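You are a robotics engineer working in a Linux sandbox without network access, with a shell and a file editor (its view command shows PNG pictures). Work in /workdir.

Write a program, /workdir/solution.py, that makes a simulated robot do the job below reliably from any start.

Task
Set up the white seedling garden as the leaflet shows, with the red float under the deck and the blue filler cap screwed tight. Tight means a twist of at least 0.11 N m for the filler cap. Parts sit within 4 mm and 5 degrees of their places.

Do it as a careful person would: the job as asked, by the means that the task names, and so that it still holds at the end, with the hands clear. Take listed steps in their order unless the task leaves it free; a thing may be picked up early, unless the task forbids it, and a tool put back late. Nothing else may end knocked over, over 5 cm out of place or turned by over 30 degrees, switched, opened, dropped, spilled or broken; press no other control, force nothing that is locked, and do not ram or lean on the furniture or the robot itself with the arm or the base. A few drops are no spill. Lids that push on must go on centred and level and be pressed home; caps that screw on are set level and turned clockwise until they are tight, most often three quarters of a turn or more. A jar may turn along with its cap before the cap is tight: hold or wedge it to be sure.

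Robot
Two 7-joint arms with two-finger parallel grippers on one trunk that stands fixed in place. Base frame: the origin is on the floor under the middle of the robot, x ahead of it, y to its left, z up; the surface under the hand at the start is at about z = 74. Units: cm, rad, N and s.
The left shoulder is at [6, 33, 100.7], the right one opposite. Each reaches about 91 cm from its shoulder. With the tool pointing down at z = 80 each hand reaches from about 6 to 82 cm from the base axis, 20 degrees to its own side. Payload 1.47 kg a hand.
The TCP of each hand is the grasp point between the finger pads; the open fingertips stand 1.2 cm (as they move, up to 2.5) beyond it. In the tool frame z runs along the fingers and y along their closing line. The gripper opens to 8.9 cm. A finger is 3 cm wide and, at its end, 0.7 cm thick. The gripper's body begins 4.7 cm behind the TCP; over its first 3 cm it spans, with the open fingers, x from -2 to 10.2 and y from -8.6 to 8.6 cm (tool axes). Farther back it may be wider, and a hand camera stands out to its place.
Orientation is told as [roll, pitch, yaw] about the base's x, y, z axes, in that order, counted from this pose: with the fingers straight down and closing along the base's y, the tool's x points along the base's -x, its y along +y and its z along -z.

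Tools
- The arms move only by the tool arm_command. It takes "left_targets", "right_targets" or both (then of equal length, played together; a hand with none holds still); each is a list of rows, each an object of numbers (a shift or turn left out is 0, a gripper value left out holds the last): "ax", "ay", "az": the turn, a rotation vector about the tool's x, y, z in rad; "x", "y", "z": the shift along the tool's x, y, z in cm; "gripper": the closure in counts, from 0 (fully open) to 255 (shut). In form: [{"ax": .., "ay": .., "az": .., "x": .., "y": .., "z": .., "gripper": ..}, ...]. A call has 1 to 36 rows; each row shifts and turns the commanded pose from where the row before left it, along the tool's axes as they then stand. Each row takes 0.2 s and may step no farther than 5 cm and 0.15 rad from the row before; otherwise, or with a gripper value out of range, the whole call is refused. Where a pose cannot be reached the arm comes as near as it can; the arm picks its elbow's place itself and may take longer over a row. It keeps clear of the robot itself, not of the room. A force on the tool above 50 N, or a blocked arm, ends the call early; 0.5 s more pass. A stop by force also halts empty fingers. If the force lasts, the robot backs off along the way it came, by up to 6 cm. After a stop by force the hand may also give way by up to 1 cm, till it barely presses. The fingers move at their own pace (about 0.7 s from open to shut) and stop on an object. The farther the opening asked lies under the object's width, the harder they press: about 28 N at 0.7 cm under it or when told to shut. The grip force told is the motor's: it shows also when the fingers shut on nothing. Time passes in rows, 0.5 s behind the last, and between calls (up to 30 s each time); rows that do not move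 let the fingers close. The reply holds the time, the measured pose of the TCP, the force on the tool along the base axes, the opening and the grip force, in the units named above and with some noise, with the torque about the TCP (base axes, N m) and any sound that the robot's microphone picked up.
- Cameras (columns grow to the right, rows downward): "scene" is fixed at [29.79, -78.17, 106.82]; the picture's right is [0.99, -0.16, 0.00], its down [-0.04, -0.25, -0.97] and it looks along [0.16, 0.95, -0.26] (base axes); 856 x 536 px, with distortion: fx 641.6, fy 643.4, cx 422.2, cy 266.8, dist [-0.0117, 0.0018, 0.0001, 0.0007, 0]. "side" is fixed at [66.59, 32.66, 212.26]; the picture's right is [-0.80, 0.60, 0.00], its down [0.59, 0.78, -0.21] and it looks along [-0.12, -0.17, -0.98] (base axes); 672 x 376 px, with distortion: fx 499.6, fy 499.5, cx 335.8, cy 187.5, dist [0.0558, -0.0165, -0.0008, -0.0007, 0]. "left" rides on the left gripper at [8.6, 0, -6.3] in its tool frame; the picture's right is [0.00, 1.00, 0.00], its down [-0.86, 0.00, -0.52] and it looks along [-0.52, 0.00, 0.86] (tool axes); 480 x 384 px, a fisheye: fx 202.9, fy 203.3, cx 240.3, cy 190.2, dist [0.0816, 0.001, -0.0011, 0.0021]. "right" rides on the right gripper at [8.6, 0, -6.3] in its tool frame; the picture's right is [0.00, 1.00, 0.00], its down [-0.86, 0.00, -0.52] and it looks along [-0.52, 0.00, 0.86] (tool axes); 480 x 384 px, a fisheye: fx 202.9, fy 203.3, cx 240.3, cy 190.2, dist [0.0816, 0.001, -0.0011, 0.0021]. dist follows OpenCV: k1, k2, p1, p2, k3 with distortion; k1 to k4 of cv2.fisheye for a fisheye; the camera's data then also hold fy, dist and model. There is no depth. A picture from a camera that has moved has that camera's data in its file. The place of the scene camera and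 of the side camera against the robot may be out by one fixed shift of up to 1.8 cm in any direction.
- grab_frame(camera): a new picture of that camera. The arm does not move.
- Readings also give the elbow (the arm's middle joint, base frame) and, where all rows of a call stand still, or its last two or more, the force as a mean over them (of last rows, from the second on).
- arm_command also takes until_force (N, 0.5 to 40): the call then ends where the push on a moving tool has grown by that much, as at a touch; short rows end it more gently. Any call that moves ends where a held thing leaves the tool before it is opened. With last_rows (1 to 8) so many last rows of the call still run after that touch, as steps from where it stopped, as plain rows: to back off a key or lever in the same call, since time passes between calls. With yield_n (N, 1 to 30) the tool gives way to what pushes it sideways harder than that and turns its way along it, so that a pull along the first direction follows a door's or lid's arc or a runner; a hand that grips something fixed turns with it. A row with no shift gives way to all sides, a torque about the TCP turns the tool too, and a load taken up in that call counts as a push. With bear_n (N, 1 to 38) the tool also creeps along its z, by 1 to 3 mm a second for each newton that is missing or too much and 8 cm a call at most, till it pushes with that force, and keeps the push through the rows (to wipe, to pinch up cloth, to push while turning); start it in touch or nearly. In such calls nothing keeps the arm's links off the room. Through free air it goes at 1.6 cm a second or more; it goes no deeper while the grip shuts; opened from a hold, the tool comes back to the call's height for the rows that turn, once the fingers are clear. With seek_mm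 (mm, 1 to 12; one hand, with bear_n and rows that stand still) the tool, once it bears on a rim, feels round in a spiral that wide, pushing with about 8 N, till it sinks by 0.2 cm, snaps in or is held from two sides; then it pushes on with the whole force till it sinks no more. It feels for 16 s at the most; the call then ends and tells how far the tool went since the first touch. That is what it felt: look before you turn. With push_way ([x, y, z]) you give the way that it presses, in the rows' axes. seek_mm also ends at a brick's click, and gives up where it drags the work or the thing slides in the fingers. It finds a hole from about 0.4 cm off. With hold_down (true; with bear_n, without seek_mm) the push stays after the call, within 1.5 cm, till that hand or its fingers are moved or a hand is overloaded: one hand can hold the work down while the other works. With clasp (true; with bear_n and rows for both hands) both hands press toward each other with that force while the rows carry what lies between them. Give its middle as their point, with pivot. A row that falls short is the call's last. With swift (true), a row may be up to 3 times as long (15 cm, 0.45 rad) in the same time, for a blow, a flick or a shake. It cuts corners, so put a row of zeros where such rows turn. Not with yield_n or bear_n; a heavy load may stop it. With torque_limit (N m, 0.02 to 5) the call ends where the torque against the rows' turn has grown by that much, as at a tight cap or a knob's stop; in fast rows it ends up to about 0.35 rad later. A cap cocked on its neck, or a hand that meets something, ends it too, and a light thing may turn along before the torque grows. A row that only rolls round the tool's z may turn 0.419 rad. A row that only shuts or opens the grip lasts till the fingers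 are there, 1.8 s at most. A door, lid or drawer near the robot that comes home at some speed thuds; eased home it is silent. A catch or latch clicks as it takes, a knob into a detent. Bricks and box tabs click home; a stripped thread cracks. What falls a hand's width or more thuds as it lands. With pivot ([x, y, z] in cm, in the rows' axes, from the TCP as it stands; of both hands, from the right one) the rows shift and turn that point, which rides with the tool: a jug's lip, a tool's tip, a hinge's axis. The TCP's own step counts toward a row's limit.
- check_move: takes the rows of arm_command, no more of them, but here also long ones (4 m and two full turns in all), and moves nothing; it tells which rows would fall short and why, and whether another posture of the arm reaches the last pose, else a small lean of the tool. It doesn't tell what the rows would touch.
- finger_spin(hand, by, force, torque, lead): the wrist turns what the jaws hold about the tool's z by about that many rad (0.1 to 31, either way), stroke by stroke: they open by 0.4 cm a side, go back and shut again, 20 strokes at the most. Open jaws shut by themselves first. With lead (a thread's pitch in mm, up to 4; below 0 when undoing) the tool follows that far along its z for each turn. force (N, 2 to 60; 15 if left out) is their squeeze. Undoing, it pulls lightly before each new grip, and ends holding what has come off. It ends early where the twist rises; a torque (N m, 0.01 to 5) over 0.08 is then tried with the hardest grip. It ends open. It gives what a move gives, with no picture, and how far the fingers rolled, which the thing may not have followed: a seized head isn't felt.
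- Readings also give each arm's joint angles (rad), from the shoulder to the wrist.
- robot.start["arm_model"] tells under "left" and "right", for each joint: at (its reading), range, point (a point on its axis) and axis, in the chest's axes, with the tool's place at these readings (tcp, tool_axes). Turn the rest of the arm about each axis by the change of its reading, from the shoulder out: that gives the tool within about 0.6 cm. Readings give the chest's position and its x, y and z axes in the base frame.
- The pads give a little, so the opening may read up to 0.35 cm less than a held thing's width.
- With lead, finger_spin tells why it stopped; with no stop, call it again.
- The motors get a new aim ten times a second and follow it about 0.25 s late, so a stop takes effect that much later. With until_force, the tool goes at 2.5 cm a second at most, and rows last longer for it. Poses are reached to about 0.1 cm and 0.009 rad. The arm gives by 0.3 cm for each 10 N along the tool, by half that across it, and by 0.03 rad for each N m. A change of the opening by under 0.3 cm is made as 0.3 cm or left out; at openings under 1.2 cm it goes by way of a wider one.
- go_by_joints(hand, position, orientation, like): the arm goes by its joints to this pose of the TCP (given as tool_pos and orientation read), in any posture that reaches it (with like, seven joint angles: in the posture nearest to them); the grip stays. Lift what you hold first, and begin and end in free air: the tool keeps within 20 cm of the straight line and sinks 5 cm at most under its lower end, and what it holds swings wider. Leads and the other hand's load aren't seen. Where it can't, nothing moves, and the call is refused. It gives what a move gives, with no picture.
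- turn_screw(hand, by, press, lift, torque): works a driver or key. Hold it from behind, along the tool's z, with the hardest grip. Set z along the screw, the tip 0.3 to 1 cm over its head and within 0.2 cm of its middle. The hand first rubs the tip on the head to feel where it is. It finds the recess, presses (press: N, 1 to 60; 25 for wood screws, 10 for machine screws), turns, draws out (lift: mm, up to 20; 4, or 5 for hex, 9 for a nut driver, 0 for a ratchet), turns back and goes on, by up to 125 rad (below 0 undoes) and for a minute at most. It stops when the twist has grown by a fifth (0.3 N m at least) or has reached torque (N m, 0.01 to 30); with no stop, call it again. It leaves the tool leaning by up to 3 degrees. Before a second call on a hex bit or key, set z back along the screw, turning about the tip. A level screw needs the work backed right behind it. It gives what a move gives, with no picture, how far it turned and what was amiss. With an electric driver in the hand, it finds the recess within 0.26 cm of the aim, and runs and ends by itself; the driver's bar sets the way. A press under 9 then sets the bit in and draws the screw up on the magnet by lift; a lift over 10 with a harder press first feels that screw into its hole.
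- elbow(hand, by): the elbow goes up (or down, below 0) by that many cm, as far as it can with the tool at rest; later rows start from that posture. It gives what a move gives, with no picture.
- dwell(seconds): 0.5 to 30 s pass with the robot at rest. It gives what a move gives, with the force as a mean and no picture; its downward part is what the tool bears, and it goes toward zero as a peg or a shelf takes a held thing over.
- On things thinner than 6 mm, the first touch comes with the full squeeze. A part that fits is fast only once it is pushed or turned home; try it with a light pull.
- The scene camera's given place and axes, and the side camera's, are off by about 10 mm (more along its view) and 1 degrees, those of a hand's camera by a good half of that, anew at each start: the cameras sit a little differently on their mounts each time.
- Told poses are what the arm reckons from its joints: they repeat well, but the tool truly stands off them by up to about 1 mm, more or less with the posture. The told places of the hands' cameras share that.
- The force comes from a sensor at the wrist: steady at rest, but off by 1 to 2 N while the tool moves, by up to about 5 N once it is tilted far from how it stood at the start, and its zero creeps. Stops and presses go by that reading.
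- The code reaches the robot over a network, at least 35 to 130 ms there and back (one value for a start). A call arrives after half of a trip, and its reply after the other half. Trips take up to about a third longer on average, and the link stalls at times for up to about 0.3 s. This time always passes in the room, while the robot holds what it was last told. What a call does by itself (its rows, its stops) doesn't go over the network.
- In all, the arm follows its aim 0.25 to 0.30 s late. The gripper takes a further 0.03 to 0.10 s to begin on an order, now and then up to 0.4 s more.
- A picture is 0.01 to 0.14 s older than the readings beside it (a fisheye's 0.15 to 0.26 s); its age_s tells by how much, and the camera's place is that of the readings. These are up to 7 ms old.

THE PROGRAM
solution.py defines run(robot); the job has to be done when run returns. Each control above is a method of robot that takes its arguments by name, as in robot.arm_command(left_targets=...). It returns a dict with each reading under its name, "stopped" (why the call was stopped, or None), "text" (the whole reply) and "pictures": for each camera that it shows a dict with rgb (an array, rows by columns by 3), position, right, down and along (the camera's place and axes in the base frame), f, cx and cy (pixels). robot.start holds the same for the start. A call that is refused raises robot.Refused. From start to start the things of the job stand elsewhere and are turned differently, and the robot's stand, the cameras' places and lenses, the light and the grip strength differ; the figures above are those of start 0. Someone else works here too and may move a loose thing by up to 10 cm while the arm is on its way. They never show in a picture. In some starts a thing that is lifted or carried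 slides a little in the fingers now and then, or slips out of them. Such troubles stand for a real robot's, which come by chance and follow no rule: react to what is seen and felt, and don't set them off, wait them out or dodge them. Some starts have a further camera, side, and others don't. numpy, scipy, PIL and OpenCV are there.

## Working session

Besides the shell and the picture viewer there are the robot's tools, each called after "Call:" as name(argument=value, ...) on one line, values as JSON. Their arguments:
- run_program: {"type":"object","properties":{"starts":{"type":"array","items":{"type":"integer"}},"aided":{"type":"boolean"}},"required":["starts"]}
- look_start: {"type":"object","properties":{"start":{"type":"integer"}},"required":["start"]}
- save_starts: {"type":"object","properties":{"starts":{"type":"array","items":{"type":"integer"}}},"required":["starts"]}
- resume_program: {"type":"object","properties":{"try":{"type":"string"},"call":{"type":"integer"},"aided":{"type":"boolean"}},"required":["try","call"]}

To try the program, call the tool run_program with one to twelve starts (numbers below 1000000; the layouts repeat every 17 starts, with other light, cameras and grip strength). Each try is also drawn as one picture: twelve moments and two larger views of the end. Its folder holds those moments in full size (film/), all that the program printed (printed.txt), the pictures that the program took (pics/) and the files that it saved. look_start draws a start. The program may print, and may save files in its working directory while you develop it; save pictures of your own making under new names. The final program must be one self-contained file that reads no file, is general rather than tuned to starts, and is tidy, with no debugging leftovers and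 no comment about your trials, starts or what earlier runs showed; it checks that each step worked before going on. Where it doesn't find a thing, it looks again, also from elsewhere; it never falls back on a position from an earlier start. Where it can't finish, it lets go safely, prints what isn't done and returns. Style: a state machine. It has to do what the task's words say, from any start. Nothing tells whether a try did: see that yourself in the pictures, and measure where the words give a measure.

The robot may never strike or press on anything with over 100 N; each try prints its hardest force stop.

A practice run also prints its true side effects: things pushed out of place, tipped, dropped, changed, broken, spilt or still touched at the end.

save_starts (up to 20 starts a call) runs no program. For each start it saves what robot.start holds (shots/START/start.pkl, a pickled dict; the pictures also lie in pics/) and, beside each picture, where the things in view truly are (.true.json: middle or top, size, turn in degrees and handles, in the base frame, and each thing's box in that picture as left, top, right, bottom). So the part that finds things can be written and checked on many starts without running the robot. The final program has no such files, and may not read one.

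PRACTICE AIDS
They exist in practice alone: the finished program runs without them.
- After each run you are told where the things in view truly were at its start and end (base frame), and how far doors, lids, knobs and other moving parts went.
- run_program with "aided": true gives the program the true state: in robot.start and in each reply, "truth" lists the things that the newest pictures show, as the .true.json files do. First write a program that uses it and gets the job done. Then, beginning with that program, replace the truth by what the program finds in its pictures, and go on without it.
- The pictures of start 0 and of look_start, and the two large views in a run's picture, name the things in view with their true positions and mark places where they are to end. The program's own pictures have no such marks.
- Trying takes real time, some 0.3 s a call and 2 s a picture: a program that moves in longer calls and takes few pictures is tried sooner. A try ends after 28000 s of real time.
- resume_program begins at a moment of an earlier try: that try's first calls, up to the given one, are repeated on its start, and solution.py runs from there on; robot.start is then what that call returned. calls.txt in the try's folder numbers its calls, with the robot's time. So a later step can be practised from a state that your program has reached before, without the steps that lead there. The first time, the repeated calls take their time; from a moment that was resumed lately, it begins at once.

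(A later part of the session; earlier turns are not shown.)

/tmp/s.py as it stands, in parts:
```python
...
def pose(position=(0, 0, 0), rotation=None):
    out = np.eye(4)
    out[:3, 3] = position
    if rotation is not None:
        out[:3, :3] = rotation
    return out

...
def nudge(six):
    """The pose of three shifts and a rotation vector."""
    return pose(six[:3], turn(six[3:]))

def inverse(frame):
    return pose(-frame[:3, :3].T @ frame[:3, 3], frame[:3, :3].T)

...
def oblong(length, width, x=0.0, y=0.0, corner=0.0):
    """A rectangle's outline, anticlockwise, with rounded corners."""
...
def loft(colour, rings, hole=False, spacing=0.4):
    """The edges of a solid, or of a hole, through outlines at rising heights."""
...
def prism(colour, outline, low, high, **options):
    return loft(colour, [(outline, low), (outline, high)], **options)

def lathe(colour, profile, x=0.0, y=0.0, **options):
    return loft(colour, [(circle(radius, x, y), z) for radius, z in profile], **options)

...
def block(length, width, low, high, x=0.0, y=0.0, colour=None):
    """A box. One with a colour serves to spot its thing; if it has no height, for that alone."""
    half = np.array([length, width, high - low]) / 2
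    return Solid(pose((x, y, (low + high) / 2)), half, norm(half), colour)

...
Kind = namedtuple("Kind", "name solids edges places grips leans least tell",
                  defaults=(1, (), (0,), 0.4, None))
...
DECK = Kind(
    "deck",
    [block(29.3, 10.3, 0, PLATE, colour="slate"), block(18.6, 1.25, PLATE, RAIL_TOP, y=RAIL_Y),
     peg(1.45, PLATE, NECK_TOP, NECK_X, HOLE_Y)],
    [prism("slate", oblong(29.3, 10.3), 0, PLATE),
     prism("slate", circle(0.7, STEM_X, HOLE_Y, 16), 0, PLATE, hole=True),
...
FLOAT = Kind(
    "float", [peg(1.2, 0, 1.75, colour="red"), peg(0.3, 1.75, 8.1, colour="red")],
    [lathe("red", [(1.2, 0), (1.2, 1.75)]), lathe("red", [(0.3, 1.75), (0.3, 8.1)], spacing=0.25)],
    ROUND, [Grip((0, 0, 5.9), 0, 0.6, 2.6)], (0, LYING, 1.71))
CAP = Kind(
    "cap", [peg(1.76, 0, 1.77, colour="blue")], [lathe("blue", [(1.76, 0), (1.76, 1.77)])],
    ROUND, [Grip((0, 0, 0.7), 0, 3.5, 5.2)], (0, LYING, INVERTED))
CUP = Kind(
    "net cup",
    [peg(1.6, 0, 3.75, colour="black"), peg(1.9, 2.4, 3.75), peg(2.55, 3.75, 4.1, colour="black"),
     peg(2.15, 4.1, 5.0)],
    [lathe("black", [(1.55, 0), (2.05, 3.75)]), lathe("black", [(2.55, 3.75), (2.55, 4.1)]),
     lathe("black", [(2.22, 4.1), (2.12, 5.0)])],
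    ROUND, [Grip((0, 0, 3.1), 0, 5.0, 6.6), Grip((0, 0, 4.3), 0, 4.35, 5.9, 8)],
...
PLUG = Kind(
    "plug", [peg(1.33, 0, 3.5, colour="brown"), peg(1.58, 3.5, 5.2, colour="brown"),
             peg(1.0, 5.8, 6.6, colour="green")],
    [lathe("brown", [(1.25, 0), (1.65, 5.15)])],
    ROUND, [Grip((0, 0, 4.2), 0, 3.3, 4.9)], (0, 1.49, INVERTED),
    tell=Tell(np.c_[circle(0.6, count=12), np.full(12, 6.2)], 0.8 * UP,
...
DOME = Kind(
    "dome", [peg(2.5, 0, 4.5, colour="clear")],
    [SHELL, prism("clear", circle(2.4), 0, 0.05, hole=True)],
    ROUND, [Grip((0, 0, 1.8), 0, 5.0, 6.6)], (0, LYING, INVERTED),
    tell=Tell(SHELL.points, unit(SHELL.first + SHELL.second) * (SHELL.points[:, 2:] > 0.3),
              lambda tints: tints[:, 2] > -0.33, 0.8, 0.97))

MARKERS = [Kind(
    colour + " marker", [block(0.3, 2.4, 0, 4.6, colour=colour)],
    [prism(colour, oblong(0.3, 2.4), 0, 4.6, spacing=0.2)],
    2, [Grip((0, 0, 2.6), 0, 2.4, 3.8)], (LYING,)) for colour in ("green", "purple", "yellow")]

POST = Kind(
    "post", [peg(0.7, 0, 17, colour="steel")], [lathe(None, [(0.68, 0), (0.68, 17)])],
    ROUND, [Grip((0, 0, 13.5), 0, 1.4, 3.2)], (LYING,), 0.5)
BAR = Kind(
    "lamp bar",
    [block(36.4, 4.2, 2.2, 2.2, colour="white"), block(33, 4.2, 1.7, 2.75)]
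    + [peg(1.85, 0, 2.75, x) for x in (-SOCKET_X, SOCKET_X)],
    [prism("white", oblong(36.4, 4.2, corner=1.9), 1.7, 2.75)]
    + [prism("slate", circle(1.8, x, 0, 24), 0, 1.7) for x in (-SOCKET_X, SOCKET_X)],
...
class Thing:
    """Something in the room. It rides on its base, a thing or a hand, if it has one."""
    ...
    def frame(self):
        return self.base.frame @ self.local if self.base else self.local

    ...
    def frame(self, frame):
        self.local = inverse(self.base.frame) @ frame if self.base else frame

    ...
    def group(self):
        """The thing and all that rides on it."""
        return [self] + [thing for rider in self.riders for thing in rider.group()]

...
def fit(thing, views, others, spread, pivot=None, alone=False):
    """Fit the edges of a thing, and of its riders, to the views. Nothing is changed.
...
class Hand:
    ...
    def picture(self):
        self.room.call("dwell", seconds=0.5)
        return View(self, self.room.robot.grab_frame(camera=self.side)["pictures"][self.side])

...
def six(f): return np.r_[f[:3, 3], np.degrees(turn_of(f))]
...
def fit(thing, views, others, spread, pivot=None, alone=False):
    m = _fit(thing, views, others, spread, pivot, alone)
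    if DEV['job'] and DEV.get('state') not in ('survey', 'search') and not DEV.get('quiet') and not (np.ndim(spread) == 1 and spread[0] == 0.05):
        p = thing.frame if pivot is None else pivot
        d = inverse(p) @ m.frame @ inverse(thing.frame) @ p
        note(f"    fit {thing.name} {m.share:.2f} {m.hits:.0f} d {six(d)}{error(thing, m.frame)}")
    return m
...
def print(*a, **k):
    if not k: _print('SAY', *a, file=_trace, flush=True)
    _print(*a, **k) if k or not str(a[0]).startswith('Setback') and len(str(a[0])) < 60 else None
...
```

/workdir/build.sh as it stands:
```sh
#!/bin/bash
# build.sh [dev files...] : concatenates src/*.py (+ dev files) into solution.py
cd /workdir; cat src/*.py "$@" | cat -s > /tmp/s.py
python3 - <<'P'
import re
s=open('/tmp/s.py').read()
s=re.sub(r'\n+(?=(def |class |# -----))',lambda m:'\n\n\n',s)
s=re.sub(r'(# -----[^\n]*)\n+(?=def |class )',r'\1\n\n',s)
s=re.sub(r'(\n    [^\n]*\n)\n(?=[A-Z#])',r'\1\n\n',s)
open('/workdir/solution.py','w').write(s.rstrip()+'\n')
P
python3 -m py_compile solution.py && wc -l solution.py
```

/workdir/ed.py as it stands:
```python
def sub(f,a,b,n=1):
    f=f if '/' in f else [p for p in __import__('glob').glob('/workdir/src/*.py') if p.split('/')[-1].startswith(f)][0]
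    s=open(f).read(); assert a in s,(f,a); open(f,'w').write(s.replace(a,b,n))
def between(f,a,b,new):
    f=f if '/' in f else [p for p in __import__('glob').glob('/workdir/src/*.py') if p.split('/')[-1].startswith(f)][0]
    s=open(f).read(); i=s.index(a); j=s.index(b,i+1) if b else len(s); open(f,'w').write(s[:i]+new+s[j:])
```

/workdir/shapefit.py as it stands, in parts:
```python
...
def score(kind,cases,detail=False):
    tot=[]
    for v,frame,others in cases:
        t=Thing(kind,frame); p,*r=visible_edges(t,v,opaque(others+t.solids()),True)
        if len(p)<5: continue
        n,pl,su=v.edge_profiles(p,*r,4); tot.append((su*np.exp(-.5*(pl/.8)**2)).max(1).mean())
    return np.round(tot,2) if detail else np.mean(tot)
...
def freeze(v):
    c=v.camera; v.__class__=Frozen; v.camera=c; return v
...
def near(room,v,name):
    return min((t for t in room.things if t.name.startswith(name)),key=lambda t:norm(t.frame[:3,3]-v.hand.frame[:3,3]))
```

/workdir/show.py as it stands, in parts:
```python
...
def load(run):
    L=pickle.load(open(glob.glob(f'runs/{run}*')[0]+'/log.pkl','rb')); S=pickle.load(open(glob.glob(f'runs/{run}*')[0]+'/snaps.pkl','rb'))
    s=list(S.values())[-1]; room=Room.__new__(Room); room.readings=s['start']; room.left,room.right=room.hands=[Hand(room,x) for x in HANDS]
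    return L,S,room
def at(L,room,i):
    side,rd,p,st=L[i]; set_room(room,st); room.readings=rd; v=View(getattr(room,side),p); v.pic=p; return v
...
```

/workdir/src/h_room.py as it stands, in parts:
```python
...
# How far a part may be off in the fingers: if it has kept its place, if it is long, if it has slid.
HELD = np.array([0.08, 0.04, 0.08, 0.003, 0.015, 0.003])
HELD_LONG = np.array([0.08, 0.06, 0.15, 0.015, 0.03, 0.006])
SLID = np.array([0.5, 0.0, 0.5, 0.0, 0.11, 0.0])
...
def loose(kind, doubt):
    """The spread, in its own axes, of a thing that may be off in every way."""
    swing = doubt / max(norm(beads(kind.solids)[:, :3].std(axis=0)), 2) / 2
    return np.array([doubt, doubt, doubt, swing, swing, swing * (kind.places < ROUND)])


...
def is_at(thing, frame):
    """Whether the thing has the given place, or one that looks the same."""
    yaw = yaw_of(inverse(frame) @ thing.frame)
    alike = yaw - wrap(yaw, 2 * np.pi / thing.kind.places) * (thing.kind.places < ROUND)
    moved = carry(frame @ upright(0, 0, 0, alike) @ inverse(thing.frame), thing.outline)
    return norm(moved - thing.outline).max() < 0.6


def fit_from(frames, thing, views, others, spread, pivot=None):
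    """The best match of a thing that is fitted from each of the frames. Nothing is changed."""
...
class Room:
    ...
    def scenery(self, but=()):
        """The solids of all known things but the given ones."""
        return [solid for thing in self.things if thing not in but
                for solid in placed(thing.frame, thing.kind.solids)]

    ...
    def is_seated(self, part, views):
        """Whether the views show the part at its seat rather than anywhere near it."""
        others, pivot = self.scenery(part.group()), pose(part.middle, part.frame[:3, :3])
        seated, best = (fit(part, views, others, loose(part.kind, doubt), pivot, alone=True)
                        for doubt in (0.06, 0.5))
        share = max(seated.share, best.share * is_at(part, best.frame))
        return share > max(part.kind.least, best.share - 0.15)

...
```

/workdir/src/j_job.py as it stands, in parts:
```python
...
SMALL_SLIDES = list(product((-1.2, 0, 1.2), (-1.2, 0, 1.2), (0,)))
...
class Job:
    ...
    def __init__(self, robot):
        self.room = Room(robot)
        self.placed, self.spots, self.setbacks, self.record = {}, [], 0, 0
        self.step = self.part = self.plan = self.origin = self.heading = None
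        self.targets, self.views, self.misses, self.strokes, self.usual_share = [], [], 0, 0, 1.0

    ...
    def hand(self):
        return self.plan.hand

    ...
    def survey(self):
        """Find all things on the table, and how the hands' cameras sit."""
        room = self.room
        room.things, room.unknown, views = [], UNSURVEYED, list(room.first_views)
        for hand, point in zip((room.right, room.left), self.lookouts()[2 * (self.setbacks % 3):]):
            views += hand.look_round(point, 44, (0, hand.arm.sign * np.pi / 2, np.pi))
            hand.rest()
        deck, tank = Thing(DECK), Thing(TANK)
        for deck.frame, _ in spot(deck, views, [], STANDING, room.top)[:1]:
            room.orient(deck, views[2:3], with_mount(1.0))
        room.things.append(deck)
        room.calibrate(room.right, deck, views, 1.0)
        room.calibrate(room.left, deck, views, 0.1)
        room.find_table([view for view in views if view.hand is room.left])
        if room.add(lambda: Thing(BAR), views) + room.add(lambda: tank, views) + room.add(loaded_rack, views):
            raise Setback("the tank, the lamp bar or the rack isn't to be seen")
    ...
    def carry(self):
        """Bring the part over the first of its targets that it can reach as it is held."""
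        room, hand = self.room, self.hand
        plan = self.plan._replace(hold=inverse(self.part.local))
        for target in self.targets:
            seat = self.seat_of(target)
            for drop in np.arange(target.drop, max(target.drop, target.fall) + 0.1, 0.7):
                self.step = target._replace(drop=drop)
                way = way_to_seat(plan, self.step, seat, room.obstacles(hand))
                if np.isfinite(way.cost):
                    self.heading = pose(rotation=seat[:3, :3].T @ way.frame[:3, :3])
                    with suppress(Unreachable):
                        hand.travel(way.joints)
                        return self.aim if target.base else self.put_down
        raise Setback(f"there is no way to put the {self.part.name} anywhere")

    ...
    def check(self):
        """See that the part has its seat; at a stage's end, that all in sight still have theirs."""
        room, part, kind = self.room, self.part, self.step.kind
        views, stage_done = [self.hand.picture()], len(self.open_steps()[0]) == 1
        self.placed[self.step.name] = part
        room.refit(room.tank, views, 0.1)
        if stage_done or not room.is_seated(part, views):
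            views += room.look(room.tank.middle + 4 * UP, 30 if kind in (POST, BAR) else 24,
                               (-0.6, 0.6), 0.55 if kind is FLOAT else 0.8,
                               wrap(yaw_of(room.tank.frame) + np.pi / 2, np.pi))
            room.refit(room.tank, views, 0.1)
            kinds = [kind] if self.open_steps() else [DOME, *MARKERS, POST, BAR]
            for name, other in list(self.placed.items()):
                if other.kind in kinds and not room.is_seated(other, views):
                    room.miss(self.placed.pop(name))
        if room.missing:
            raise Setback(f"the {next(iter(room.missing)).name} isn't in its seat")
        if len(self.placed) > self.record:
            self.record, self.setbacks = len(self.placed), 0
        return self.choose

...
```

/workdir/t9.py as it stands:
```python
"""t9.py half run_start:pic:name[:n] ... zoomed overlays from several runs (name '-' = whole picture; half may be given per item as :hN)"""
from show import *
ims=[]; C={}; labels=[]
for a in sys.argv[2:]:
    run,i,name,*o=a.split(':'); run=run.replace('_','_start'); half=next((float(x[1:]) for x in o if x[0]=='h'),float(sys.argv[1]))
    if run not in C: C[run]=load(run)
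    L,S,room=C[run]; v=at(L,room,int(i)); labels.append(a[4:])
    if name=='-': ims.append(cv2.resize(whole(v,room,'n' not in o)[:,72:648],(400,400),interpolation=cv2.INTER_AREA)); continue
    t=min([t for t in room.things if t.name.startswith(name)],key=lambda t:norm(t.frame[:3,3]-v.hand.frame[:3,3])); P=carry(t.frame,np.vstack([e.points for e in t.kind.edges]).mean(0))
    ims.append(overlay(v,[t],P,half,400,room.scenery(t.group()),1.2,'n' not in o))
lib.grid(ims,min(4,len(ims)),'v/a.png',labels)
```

View /workdir/v/a.png

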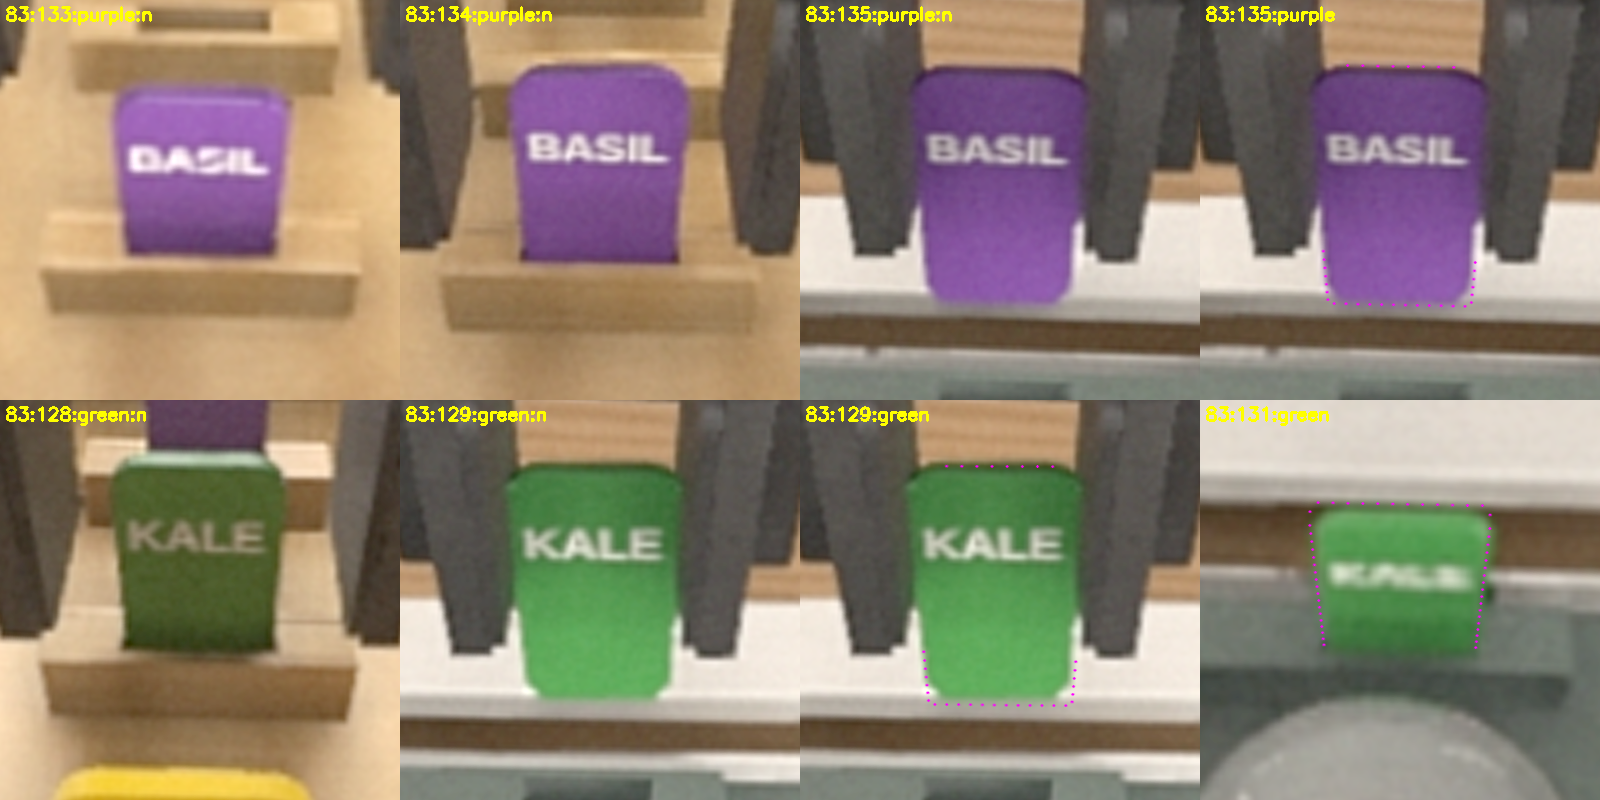

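```bash
cd /workdir && cat > y1.py <<'E'
from shapefit import *
def pics(run,state,first=True):
    out=[];st=None
    for l in open(f'runs/{run}/trace.txt'):
        if l[0]=='[':
            prev,st=st,l.split()[1]; k=0
            if st=='APPROACH': name=l.split(' ',3)[3].split(' [')[0]; fresh=True
            if st in('SEAT','EXAMINE'): fresh=False
        elif l.startswith('  pic'):
            if st==state and (k==0 if first is True else k==first) and (fresh or state=='CHECK'): out.append((int(l.split()[1]),name))
            k+=1
    return out
RUNS=['028_start%d'%s for s in (79,81,82,83,84,85,86,89)]
def cases_for(word,state='AIM',first=True,runs=RUNS):
    C=[]
    for run in runs:
        L,S,room=load(run)
        for i,name in pics(run,state,first):
            if word in name:
                v=at(L,room,i); t=v.hand.riders[0] if state=='AIM' else near(room,v,name if 'marker' in name else word)
                C.append((freeze(v),t.frame.copy(),[] if state=='AIM' else room.scenery([t]),t.kind,run[-2:],i))
    return C
def mk_marker(x,colour):
    t,z0,w0,z1,w1,w2,z3,w3,z4=x
    return Kind(colour+' marker',[block(0.3, 2.4, 0, 4.6, colour=colour)],[loft(colour,[(oblong(t,w),z) for w,z in ((w0,z0),(w1,z1),(w2,z3),(w3,z4))],spacing=.2)],2)
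if __name__=='__main__':
    C=cases_for('marker')+cases_for('marker','GRASP',1)[::2]+cases_for('marker','CHECK')[::2]; print(len(C))
    import shapefit
    def f(x): return -np.mean([score(mk_marker(x,k.name.split()[0]),[(v,fr,o)]) for v,fr,o,k,*_ in C])
    print('box',np.mean([score(k,[(v,fr,o)]) for v,fr,o,k,*_ in C]))
    x=np.array([.3,0,1.9,.3,2.3,2.4,4.3,1.9,4.6]); best=f(x); print(best)
    for s in (.1,.05,.025):
        for k in range(len(x)):
            for d in (s,-s):
                while True:
                    y=x.copy(); y[k]+=d; e=f(y)
                    if e<best-2e-4 and y[0]>.1: x,best=y,e
                    else: break
        print(best,x)
E
time python3 y1.py
```

```text
Traceback (most recent call last):
  File "/workdir/y1.py", line 27, in <module>
    C=cases_for('marker')+cases_for('marker','GRASP',1)[::2]+cases_for('marker','CHECK')[::2]; print(len(C))
      ~~~~~~~~~^^^^^^^^^^
  File "/workdir/y1.py", line 18, in cases_for
    for i,name in pics(run,state,first):
                  ~~~~^^^^^^^^^^^^^^^^^
  File "/workdir/y1.py", line 11, in pics
    k+=1
    ^
UnboundLocalError: cannot access local variable 'k' where it is not associated with a value

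real	0m0.977s
user	0m0.924s
sys	0m0.169s
```

```bash
cd /workdir && sed -i 's/    out=\[\];st=None/    out=[];st=None;k=0/' y1.py && time python3 y1.py
```

```text
48
box 0.613817601022378
-0.6451745055302208
-0.6706163326892209 [0.3 0.  1.6 0.3 2.4 2.4 4.1 1.8 4.6]
-0.6812920832759385 [0.25 0.   1.7  0.3  2.4  2.4  4.1  1.75 4.6 ]
-0.6822027653639874 [0.25 0.   1.7  0.3  2.4  2.4  4.1  1.75 4.62]
real	0m11.006s
user	0m9.618s
sys	0m1.319s
```

```bash
cd /workdir && cat > y2.py <<'E'
from y1 import *
def report(word,mk=None,C=None):
    C=C or cases_for(word); R=[]
    for v,fr,o,k,s,i in C:
        kind=mk(k) if mk else k; t=Thing(kind,fr); hand=v.hand
        v.__class__=View; cam=v.__dict__.pop('camera',None); corr=hand.correction; hand.correction=inverse(v.told)@cam
        held=HELD_LONG if k in (DECK,BAR) else HELD
        m=fit(t,[v],[],held,v.tool); loc=inverse(v.tool)@fr
        sl=fit_from([v.tool@nudge((x,0,z,0,w,0))@loc for x,z,w in SMALL_SLIDES],t,[v],[],np.maximum(SLID,held),v.tool)
        d=six(inverse(v.tool)@m.frame@inverse(fr)@v.tool); d2=six(inverse(v.tool)@sl.frame@inverse(fr)@v.tool)
        R.append([m.share,sl.share,*d[[0,1,2,4]],*(m.frame-fr)[:3,3],*d2[[0,2,4]]]); hand.correction=corr; v.__class__=Frozen; v.camera=cam
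    R=np.array(R); print(word,len(R),'kept slid | dx dy dz pitch | foot xyz | slid x z pitch'); print(' mean',R.mean(0)); print(' sd  ',R.std(0)); print(' min ',R.min(0)); print(' max ',R.max(0)); print(' worst gap',np.sort(R[:,1]-R[:,0])[-4:])
    return R
if __name__=='__main__':
    for w in ('float','deck','cap ','net cup','plug','dome','marker','post','bar'): report(w if w!='cap ' else 'filler')
    def mk(k):
        c=k.name.split()[0]
        return k._replace(edges=[loft(c,[(oblong(.27,w),z) for w,z in ((1.5,0),(2.1,.14),(2.4,.5),(2.4,4.1),(2.1,4.46),(1.5,4.6))],spacing=.2)])
    report('marker',mk)
E
time python3 y2.py
```

```text
float 40 kept slid | dx dy dz pitch | foot xyz | slid x z pitch
 mean [ 0.7   0.76 -0.   -0.    0.02 -0.11  0.02  0.02 -0.02 -0.24  0.52 -0.87]
 sd   [0.12 0.1  0.04 0.03 0.06 0.4  0.1  0.07 0.05 0.68 0.57 3.4 ]
 min  [ 0.41  0.57 -0.07 -0.06 -0.08 -0.76 -0.26 -0.09 -0.16 -1.43 -0.39 -8.27]
 max  [0.91 0.91 0.1  0.07 0.16 1.16 0.33 0.28 0.08 1.46 1.77 5.79]
 worst gap [0.13 0.15 0.23 0.31]
deck 8 kept slid | dx dy dz pitch | foot xyz | slid x z pitch
 mean [ 0.65  0.66 -0.    0.   -0.    0.01  0.05  0.01 -0.01  0.   -0.01  0.03]
 sd   [0.09 0.08 0.03 0.09 0.03 0.13 0.06 0.05 0.03 0.05 0.03 0.11]
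 min  [ 0.5   0.51 -0.04 -0.16 -0.04 -0.16 -0.09 -0.06 -0.06 -0.05 -0.04 -0.17]
 max  [0.82 0.82 0.06 0.14 0.05 0.2  0.14 0.1  0.02 0.1  0.04 0.15]
 worst gap [0.   0.01 0.01 0.01]
filler 9 kept slid | dx dy dz pitch | foot xyz | slid x z pitch
 mean [ 0.82  0.84  0.01 -0.01 -0.   -0.03  0.02  0.01  0.   -0.01  0.04 -0.76]
 sd   [0.08 0.05 0.03 0.04 0.02 0.16 0.03 0.04 0.02 0.09 0.15 1.89]
 min  [ 0.64  0.77 -0.03 -0.07 -0.04 -0.27 -0.04 -0.05 -0.04 -0.18 -0.18 -4.05]
 max  [0.9  0.9  0.06 0.06 0.05 0.35 0.07 0.09 0.04 0.1  0.35 1.57]
 worst gap [0.01 0.03 0.04 0.12]
net cup 24 kept slid | dx dy dz pitch | foot xyz | slid x z pitch
 mean [ 0.59  0.69 -0.04  0.01  0.07 -0.29  0.03  0.02 -0.07 -0.21  0.29 -2.41]
 sd   [0.08 0.05 0.03 0.02 0.05 0.31 0.07 0.05 0.04 0.24 0.1  4.32]
 min  [  0.41   0.58  -0.13  -0.05  -0.06  -0.84  -0.11  -0.05  -0.16  -0.55   0.06 -13.25]
 max  [0.73 0.77 0.01 0.04 0.16 0.16 0.17 0.13 0.06 0.53 0.5  1.38]
 worst gap [0.15 0.17 0.23 0.23]
plug 24 kept slid | dx dy dz pitch | foot xyz | slid x z pitch
 mean [ 0.68  0.78 -0.02 -0.   -0.   -0.09  0.01  0.02 -0.   -0.78  1.08  1.26]
 sd   [0.06 0.06 0.02 0.02 0.02 0.25 0.04 0.04 0.01 0.29 0.48 2.56]
 min  [ 0.52  0.61 -0.05 -0.05 -0.03 -0.5  -0.07 -0.09 -0.02 -1.15 -0.18 -5.04]
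 max  [0.76 0.86 0.   0.04 0.02 0.46 0.08 0.09 0.02 0.11 1.77 6.5 ]
 worst gap [0.17 0.19 0.22 0.31]
dome 24 kept slid | dx dy dz pitch | foot xyz | slid x z pitch
 mean [ 0.61  0.65  0.   -0.02 -0.04  0.29  0.03 -0.    0.04 -0.22  0.24 -0.03]
 sd   [0.06 0.05 0.05 0.03 0.06 0.34 0.05 0.05 0.05 0.4  0.27 4.01]
 min  [ 0.52  0.56 -0.09 -0.07 -0.15 -0.49 -0.12 -0.1  -0.1  -1.43 -0.28 -6.82]
 max  [0.71 0.75 0.07 0.03 0.1  0.94 0.09 0.08 0.11 0.45 0.73 6.2 ]
 worst gap [0.09 0.09 0.1  0.1 ]
marker 24 kept slid | dx dy dz pitch | foot xyz | slid x z pitch
 mean [ 0.76  0.78 -0.   -0.    0.01 -0.09 -0.01  0.01 -0.01 -0.25  0.53 -1.19]
 sd   [0.05 0.04 0.04 0.03 0.04 0.56 0.08 0.03 0.04 0.64 0.4  7.62]
 min  [  0.66   0.65  -0.07  -0.07  -0.05  -1.12  -0.16  -0.06  -0.1   -1.13  -0.24 -16.31]
 max  [0.87 0.85 0.09 0.06 0.1  1.98 0.25 0.07 0.05 0.99 1.44 8.52]
 worst gap [0.05 0.07 0.11 0.12]
post 16 kept slid | dx dy dz pitch | foot xyz | slid x z pitch
 mean [ 0.75  0.77  0.   -0.    0.02 -0.2  -0.05  0.02 -0.01 -0.51  0.87  0.57]
 sd   [0.08 0.07 0.04 0.03 0.05 0.48 0.16 0.1  0.03 0.75 0.51 3.81]
 min  [ 0.54  0.64 -0.05 -0.06 -0.04 -0.73 -0.26 -0.11 -0.06 -1.43 -0.16 -9.37]
 max  [0.84 0.89 0.1  0.05 0.12 1.16 0.33 0.28 0.04 1.46 1.7  6.3 ]
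 worst gap [0.06 0.08 0.09 0.11]
bar 8 kept slid | dx dy dz pitch | foot xyz | slid x z pitch
 mean [ 0.8   0.81 -0.    0.    0.14  0.31  0.07 -0.02 -0.16 -0.45  0.22  0.38]
 sd   [0.09 0.08 0.   0.08 0.07 0.82 0.09 0.06 0.11 0.83 0.16 0.84]
 min  [ 0.71  0.72 -0.01 -0.14  0.06 -0.11 -0.12 -0.17 -0.42 -1.21  0.08 -0.01]
 max  [ 0.93  0.94  0.    0.1   0.28  2.48  0.19  0.02 -0.04  1.2   0.62  2.6 ]
 worst gap [0.01 0.01 0.01 0.01]
marker 24 kept slid | dx dy dz pitch | foot xyz | slid x z pitch
 mean [ 0.82  0.84  0.01 -0.01  0.    0.18  0.01  0.01 -0.   -0.03  0.34 -1.73]
 sd   [0.07 0.05 0.04 0.03 0.04 0.53 0.08 0.04 0.04 0.68 0.5  7.61]
 min  [  0.68   0.71  -0.07  -0.07  -0.06  -0.8   -0.13  -0.06  -0.08  -0.98  -1.08 -16.16]
 max  [0.91 0.9  0.1  0.06 0.08 2.09 0.26 0.08 0.06 1.28 1.27 8.7 ]
 worst gap [0.06 0.07 0.08 0.12]
real	0m35.869s
user	0m36.564s
sys	0m2.223s
```

```bash
cd /workdir && python3 - <<'E'
from y1 import *
import subprocess
a=[]
for w,n in (('net cup','net'),('plug','plug')):
    for run in ('028_start79','028_start85'):
        P=[i for i,name in pics(run,'AIM') if w in name]; print(run,w,P)
        a+=[f'028_{run[-2:]}:{P[1]}:{n}:n',f'028_{run[-2:]}:{P[1]}:{n}']
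subprocess.run(['python3','t9.py','4']+a)
E
```

```text
028_start79 net cup [45, 51, 61]
028_start85 net cup [55, 65, 75]
028_start79 plug [75, 86, 92]
028_start85 plug [83, 89, 95]
```

View /workdir/v/a.png

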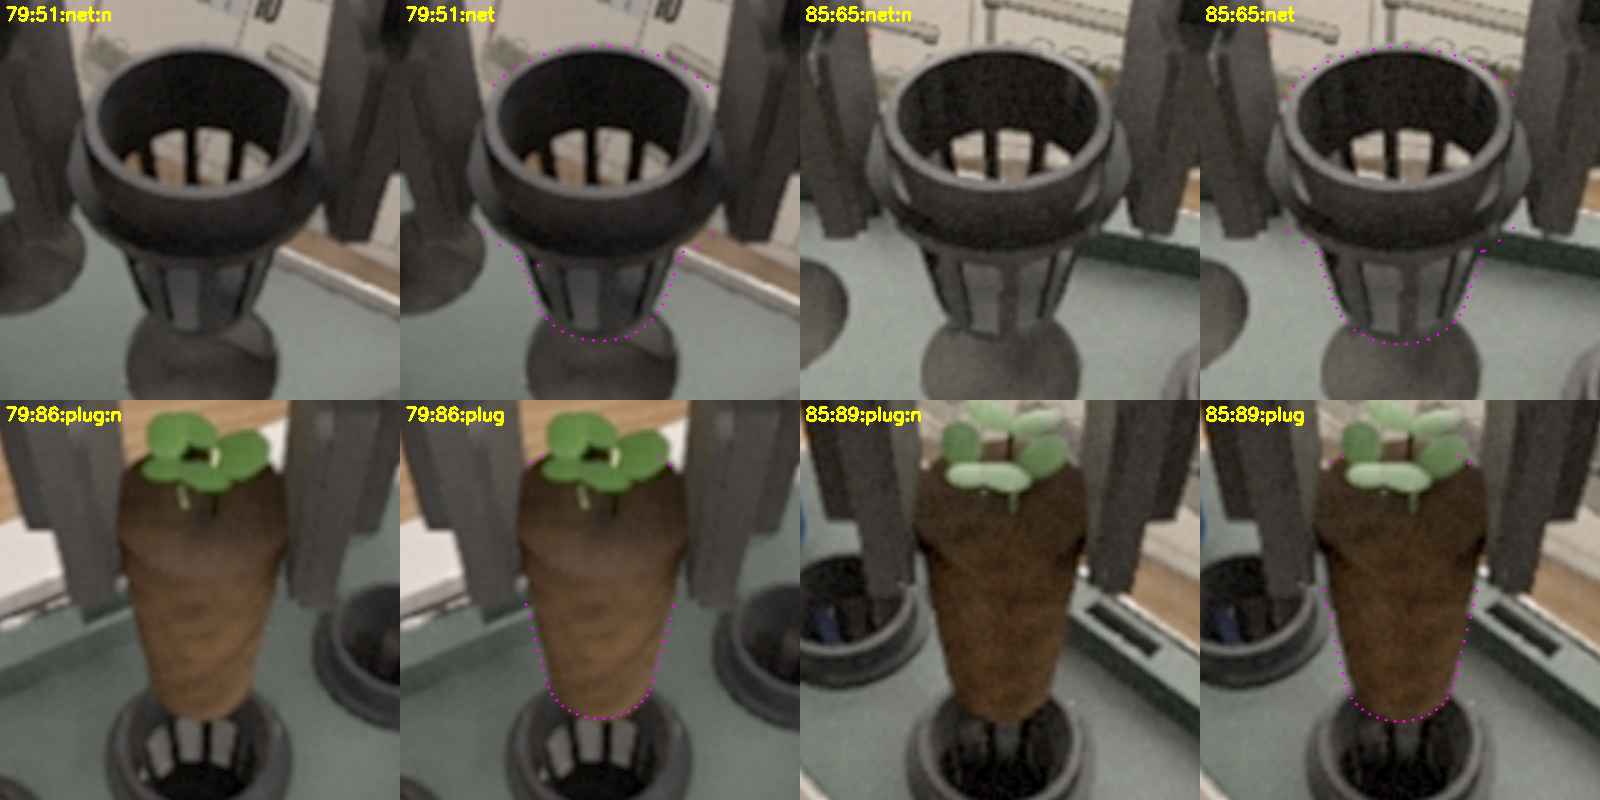

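```bash
cd /workdir && cat > y3.py <<'E'
from y2 import *
def opt(mk,x,C,steps=(.1,.05,.025,.0125)):
    x=np.array(x,float); x0=x.copy()
    f=lambda x:-score(mk(x),[(v,fr,o) for v,fr,o,*_ in C])+.03*np.sum((x-x0)**2)
    best=f(x); print(len(C),best)
    for s in steps:
        for k in range(len(x)):
            for d in (s,-s):
                while True:
                    y=x.copy(); y[k]+=d; e=f(y)
                    if e<best-2e-4: x,best=y,e
                    else: break
    print(best,x); return x
def cup(x): return CUP._replace(edges=[lathe("black", [(x[0], 0), (x[1], x[2])]), lathe("black", [(x[3], x[2]), (x[3], x[4])]),lathe("black", [(x[5], x[4]), (x[6], x[7])])])
def plug(x): return PLUG._replace(edges=[lathe("brown", [(x[0], 0),(x[1],2.5), (x[2], x[3])])])
for w,mk,x in (('net cup',cup,[1.55,2.05,3.75,2.55,4.1,2.22,2.12,5.0]),('plug',plug,[1.25,1.44,1.65,5.15])):
    A=cases_for(w); G=cases_for(w,'GRASP',1); G0=cases_for(w,'GRASP',True)
    opt(mk,x,A); opt(mk,x,G); opt(mk,x,G0); y=opt(mk,x,A+G[::2]+G0[::2]); report(w,lambda k:mk(y),A)
E
time python3 y3.py
```

```text
24 -0.3444403477235119
-0.5975204353966996 [1.44 1.99 3.96 2.45 4.09 2.22 2.03 4.99]
24 -0.6532441900334586
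-0.6902202521149399 [1.55 2.12 3.77 2.55 4.22 2.22 2.13 5.  ]
25 -0.6903338267666057
-0.7243334837452801 [1.56 2.14 3.75 2.56 4.16 2.22 2.11 5.01]
49 -0.520597350656243
-0.5649160647490354 [1.4  2.08 3.81 2.56 4.2  2.22 2.11 4.96]
net cup 24 kept slid | dx dy dz pitch | foot xyz | slid x z pitch
 mean [ 0.64  0.72 -0.01  0.01  0.03  0.08 -0.02  0.01 -0.03 -0.25  0.36 -4.4 ]
 sd   [0.06 0.04 0.03 0.02 0.03 0.24 0.04 0.02 0.03 0.26 0.31 4.13]
 min  [  0.53   0.62  -0.06  -0.01  -0.03  -0.33  -0.1   -0.04  -0.09  -1.01  -0.   -10.72]
 max  [0.75 0.78 0.03 0.05 0.08 0.7  0.05 0.05 0.03 0.08 1.32 2.53]
 worst gap [0.12 0.13 0.15 0.17]
24 -0.5080997028309294
-0.5785104368924449 [1.23 1.36 1.69 5.1 ]
24 -0.6995700143770011
-0.7202649570138185 [1.25 1.46 1.65 5.23]
25 -0.6981484991082902
-0.7110493473724179 [1.24 1.45 1.65 5.26]
49 -0.6162646931303872
-0.6316182791521996 [1.24 1.42 1.67 5.17]
plug 24 kept slid | dx dy dz pitch | foot xyz | slid x z pitch
 mean [ 0.71  0.79 -0.02  0.    0.   -0.02  0.01  0.01 -0.01 -0.49  0.83  0.04]
 sd   [0.06 0.05 0.02 0.03 0.01 0.27 0.04 0.04 0.01 0.31 0.51 2.23]
 min  [ 0.58  0.71 -0.05 -0.06 -0.03 -0.5  -0.07 -0.08 -0.03 -1.13 -0.03 -4.6 ]
 max  [0.81 0.87 0.01 0.06 0.03 0.5  0.08 0.1  0.01 0.   1.66 4.12]
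 worst gap [0.12 0.19 0.22 0.27]
real	0m43.167s
user	0m41.441s
sys	0m1.894s
```

```bash
cd /workdir && python3 - <<'E'
from ed import *
sub('d','''    [lathe("black", [(1.55, 0), (2.05, 3.75)]), lathe("black", [(2.55, 3.75), (2.55, 4.1)]),
     lathe("black", [(2.22, 4.1), (2.12, 5.0)])],''','''    [lathe("black", [(1.45, 0), (2.08, 3.8)]), lathe("black", [(2.53, 3.8), (2.53, 4.18)]),
     lathe("black", [(2.22, 4.18), (2.09, 4.98)])],''')
sub('d','[lathe("brown", [(1.25, 0), (1.65, 5.15)])]','[lathe("brown", [(1.24, 0), (1.41, 2.5), (1.67, 5.17)])]')
sub('d','''MARKERS = [Kind(
    colour + " marker", [block(0.3, 2.4, 0, 4.6, colour=colour)],
    [prism(colour, oblong(0.3, 2.4), 0, 4.6, spacing=0.2)],
''','''MARKER_WIDTHS = ((1.5, 0), (2.1, 0.14), (2.4, 0.5), (2.4, 4.1), (2.1, 4.46), (1.5, 4.6))
MARKERS = [Kind(
    colour + " marker", [block(0.3, 2.4, 0, 4.6, colour=colour)],
    [loft(colour, [(oblong(0.27, width), z) for width, z in MARKER_WIDTHS], spacing=0.2)],
''')
sub('h','HELD = np.array([0.08, 0.04, 0.08, 0.003, 0.015, 0.003])','HELD = np.array([0.06, 0.04, 0.06, 0.003, 0.006, 0.003])')
sub('j','''        views = []
        for doubt in (0.5, 0.1):
            views.append(hand.picture())
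''','''        views = []
        for doubt in (0.5, 0.1):
            views.append(hand.picture())
            part.local = self.held
''')
sub('j','''        plan = self.plan._replace(hold=inverse(self.part.local))
''','''        self.held = self.part.local
        plan = self.plan._replace(hold=inverse(self.held))
''')
sub('j','self.step = self.part = self.plan = self.origin = self.heading = None','self.step = self.part = self.plan = self.origin = self.held = self.heading = None')
E
./build.sh && python3 y2.py 2>&1 | grep -A4 "^net\|^plug\|^marker\|^post\|^dome\|^filler" | head -40
cat > y4.py <<'E'
from y1 import *
# float's evidence in the final check
for run in RUNS:
    L,S,room=load(run); P=[i for i,n in pics(run,'CHECK')]; last=P[-1]
    views=[at(L,room,i) for i in range(last,len(L))]
    fl=[t for t in room.things if t.kind is FLOAT][0]; others=room.scenery([fl]); pivot=pose(fl.middle,fl.frame[:3,:3])
    a,b=(fit(fl,views,others,loose(FLOAT,d),pivot,alone=True) for d in (.06,.5))
    out=[f'{t.name} {room.is_seated(t,views)} {fit(t,views,room.scenery(t.group()),loose(t.kind,.06),pose(t.middle),True).share:.2f}' for t in room.things if t.kind in (DECK,CAP)]
    print(run,len(views),f'{a.share:.2f} {a.count} {b.share:.2f}',is_at(fl,b.frame),room.is_seated(fl,views),out)
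E
python3 y4.py
```

```text
1925 solution.py
filler 9 kept slid | dx dy dz pitch | foot xyz | slid x z pitch
 mean [ 0.81  0.84  0.   -0.01 -0.   -0.    0.02  0.    0.   -0.01  0.04 -0.76]
 sd   [0.09 0.05 0.03 0.04 0.02 0.05 0.03 0.04 0.02 0.09 0.15 1.89]
 min  [ 0.64  0.77 -0.02 -0.07 -0.04 -0.07 -0.04 -0.04 -0.05 -0.18 -0.18 -4.05]
 max  [0.9  0.9  0.07 0.05 0.06 0.11 0.06 0.08 0.04 0.1  0.35 1.57]
--
net cup 24 kept slid | dx dy dz pitch | foot xyz | slid x z pitch
 mean [ 0.65  0.71 -0.    0.01  0.03  0.01 -0.01  0.   -0.03 -0.15  0.27 -4.02]
 sd   [0.08 0.05 0.02 0.02 0.03 0.04 0.02 0.02 0.03 0.2  0.17 4.12]
 min  [  0.46   0.62  -0.04  -0.02  -0.03  -0.06  -0.07  -0.05  -0.1   -0.61   0.09 -10.55]
 max  [0.73 0.79 0.05 0.05 0.1  0.12 0.03 0.04 0.02 0.2  0.8  2.42]
--
plug 24 kept slid | dx dy dz pitch | foot xyz | slid x z pitch
 mean [ 0.72  0.79 -0.02  0.   -0.   -0.02  0.01  0.01 -0.   -0.5   0.84  0.12]
 sd   [0.06 0.05 0.02 0.03 0.01 0.09 0.03 0.03 0.01 0.33 0.48 2.58]
 min  [ 0.58  0.68 -0.04 -0.06 -0.03 -0.16 -0.06 -0.05 -0.02 -1.06 -0.07 -5.  ]
 max  [0.8  0.89 0.01 0.06 0.02 0.17 0.06 0.09 0.02 0.19 1.62 6.07]
--
dome 24 kept slid | dx dy dz pitch | foot xyz | slid x z pitch
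 mean [ 0.59  0.65 -0.   -0.02 -0.02  0.03  0.02  0.01  0.02 -0.22  0.24 -0.03]
 sd   [0.06 0.05 0.04 0.03 0.04 0.09 0.04 0.04 0.03 0.4  0.27 4.01]
 min  [ 0.49  0.56 -0.09 -0.06 -0.08 -0.25 -0.1  -0.07 -0.06 -1.43 -0.28 -6.82]
 max  [0.72 0.75 0.06 0.05 0.06 0.16 0.07 0.08 0.08 0.45 0.73 6.2 ]
--
marker 24 kept slid | dx dy dz pitch | foot xyz | slid x z pitch
 mean [ 0.81  0.84  0.   -0.01  0.    0.02 -0.01  0.01 -0.   -0.03  0.34 -1.73]
 sd   [0.07 0.05 0.04 0.03 0.03 0.14 0.05 0.04 0.03 0.68 0.5  7.61]
 min  [  0.61   0.71  -0.09  -0.08  -0.06  -0.35  -0.11  -0.06  -0.08  -0.98  -1.08 -16.16]
 max  [0.9  0.9  0.11 0.06 0.08 0.28 0.13 0.08 0.06 1.28 1.27 8.7 ]
--
post 16 kept slid | dx dy dz pitch | foot xyz | slid x z pitch
 mean [ 0.74  0.77  0.   -0.    0.02 -0.1  -0.02  0.01 -0.01 -0.51  0.87  0.57]
 sd   [0.08 0.07 0.04 0.03 0.04 0.24 0.11 0.06 0.03 0.75 0.51 3.81]
 min  [ 0.55  0.64 -0.05 -0.06 -0.04 -0.45 -0.2  -0.1  -0.05 -1.43 -0.16 -9.37]
 max  [0.82 0.89 0.1  0.05 0.11 0.51 0.23 0.18 0.04 1.46 1.7  6.3 ]
--
marker 24 kept slid | dx dy dz pitch | foot xyz | slid x z pitch
 mean [ 0.81  0.84  0.   -0.01  0.    0.02 -0.01  0.01 -0.   -0.03  0.34 -1.73]
 sd   [0.07 0.05 0.04 0.03 0.03 0.14 0.05 0.04 0.03 0.68 0.5  7.61]
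 min  [  0.61   0.71  -0.09  -0.08  -0.06  -0.35  -0.11  -0.06  -0.08  -0.98  -1.08 -16.16]
028_start79 3 0.78 76 0.80 True True ['deck False 0.15', 'cap True 0.85']
028_start81 3 0.67 77 0.74 True True ['deck False 0.15', 'cap True 0.74']
028_start82 3 0.84 77 0.90 True True ['deck False 0.18', 'cap True 0.83']
028_start83 3 0.78 76 0.79 True True ['deck False 0.15', 'cap True 0.80']
028_start84 3 0.74 76 0.86 True True ['deck False 0.17', 'cap True 0.81']
028_start85 3 0.78 76 0.81 True True ['cap True 0.84', 'deck False 0.16']
028_start86 3 0.01 76 0.32 False False ['deck False 0.09', 'cap True 0.82']
028_start89 3 0.87 76 0.87 True True ['deck False 0.14', 'cap True 0.82']
```

```bash
cd /workdir && python3 - <<'E'
from ed import *
sub('j','[DOME, *MARKERS, POST, BAR]','[FLOAT, DOME, *MARKERS, POST, BAR]')
E
./build.sh dev/log.py
```

```text
2114 solution.py
```

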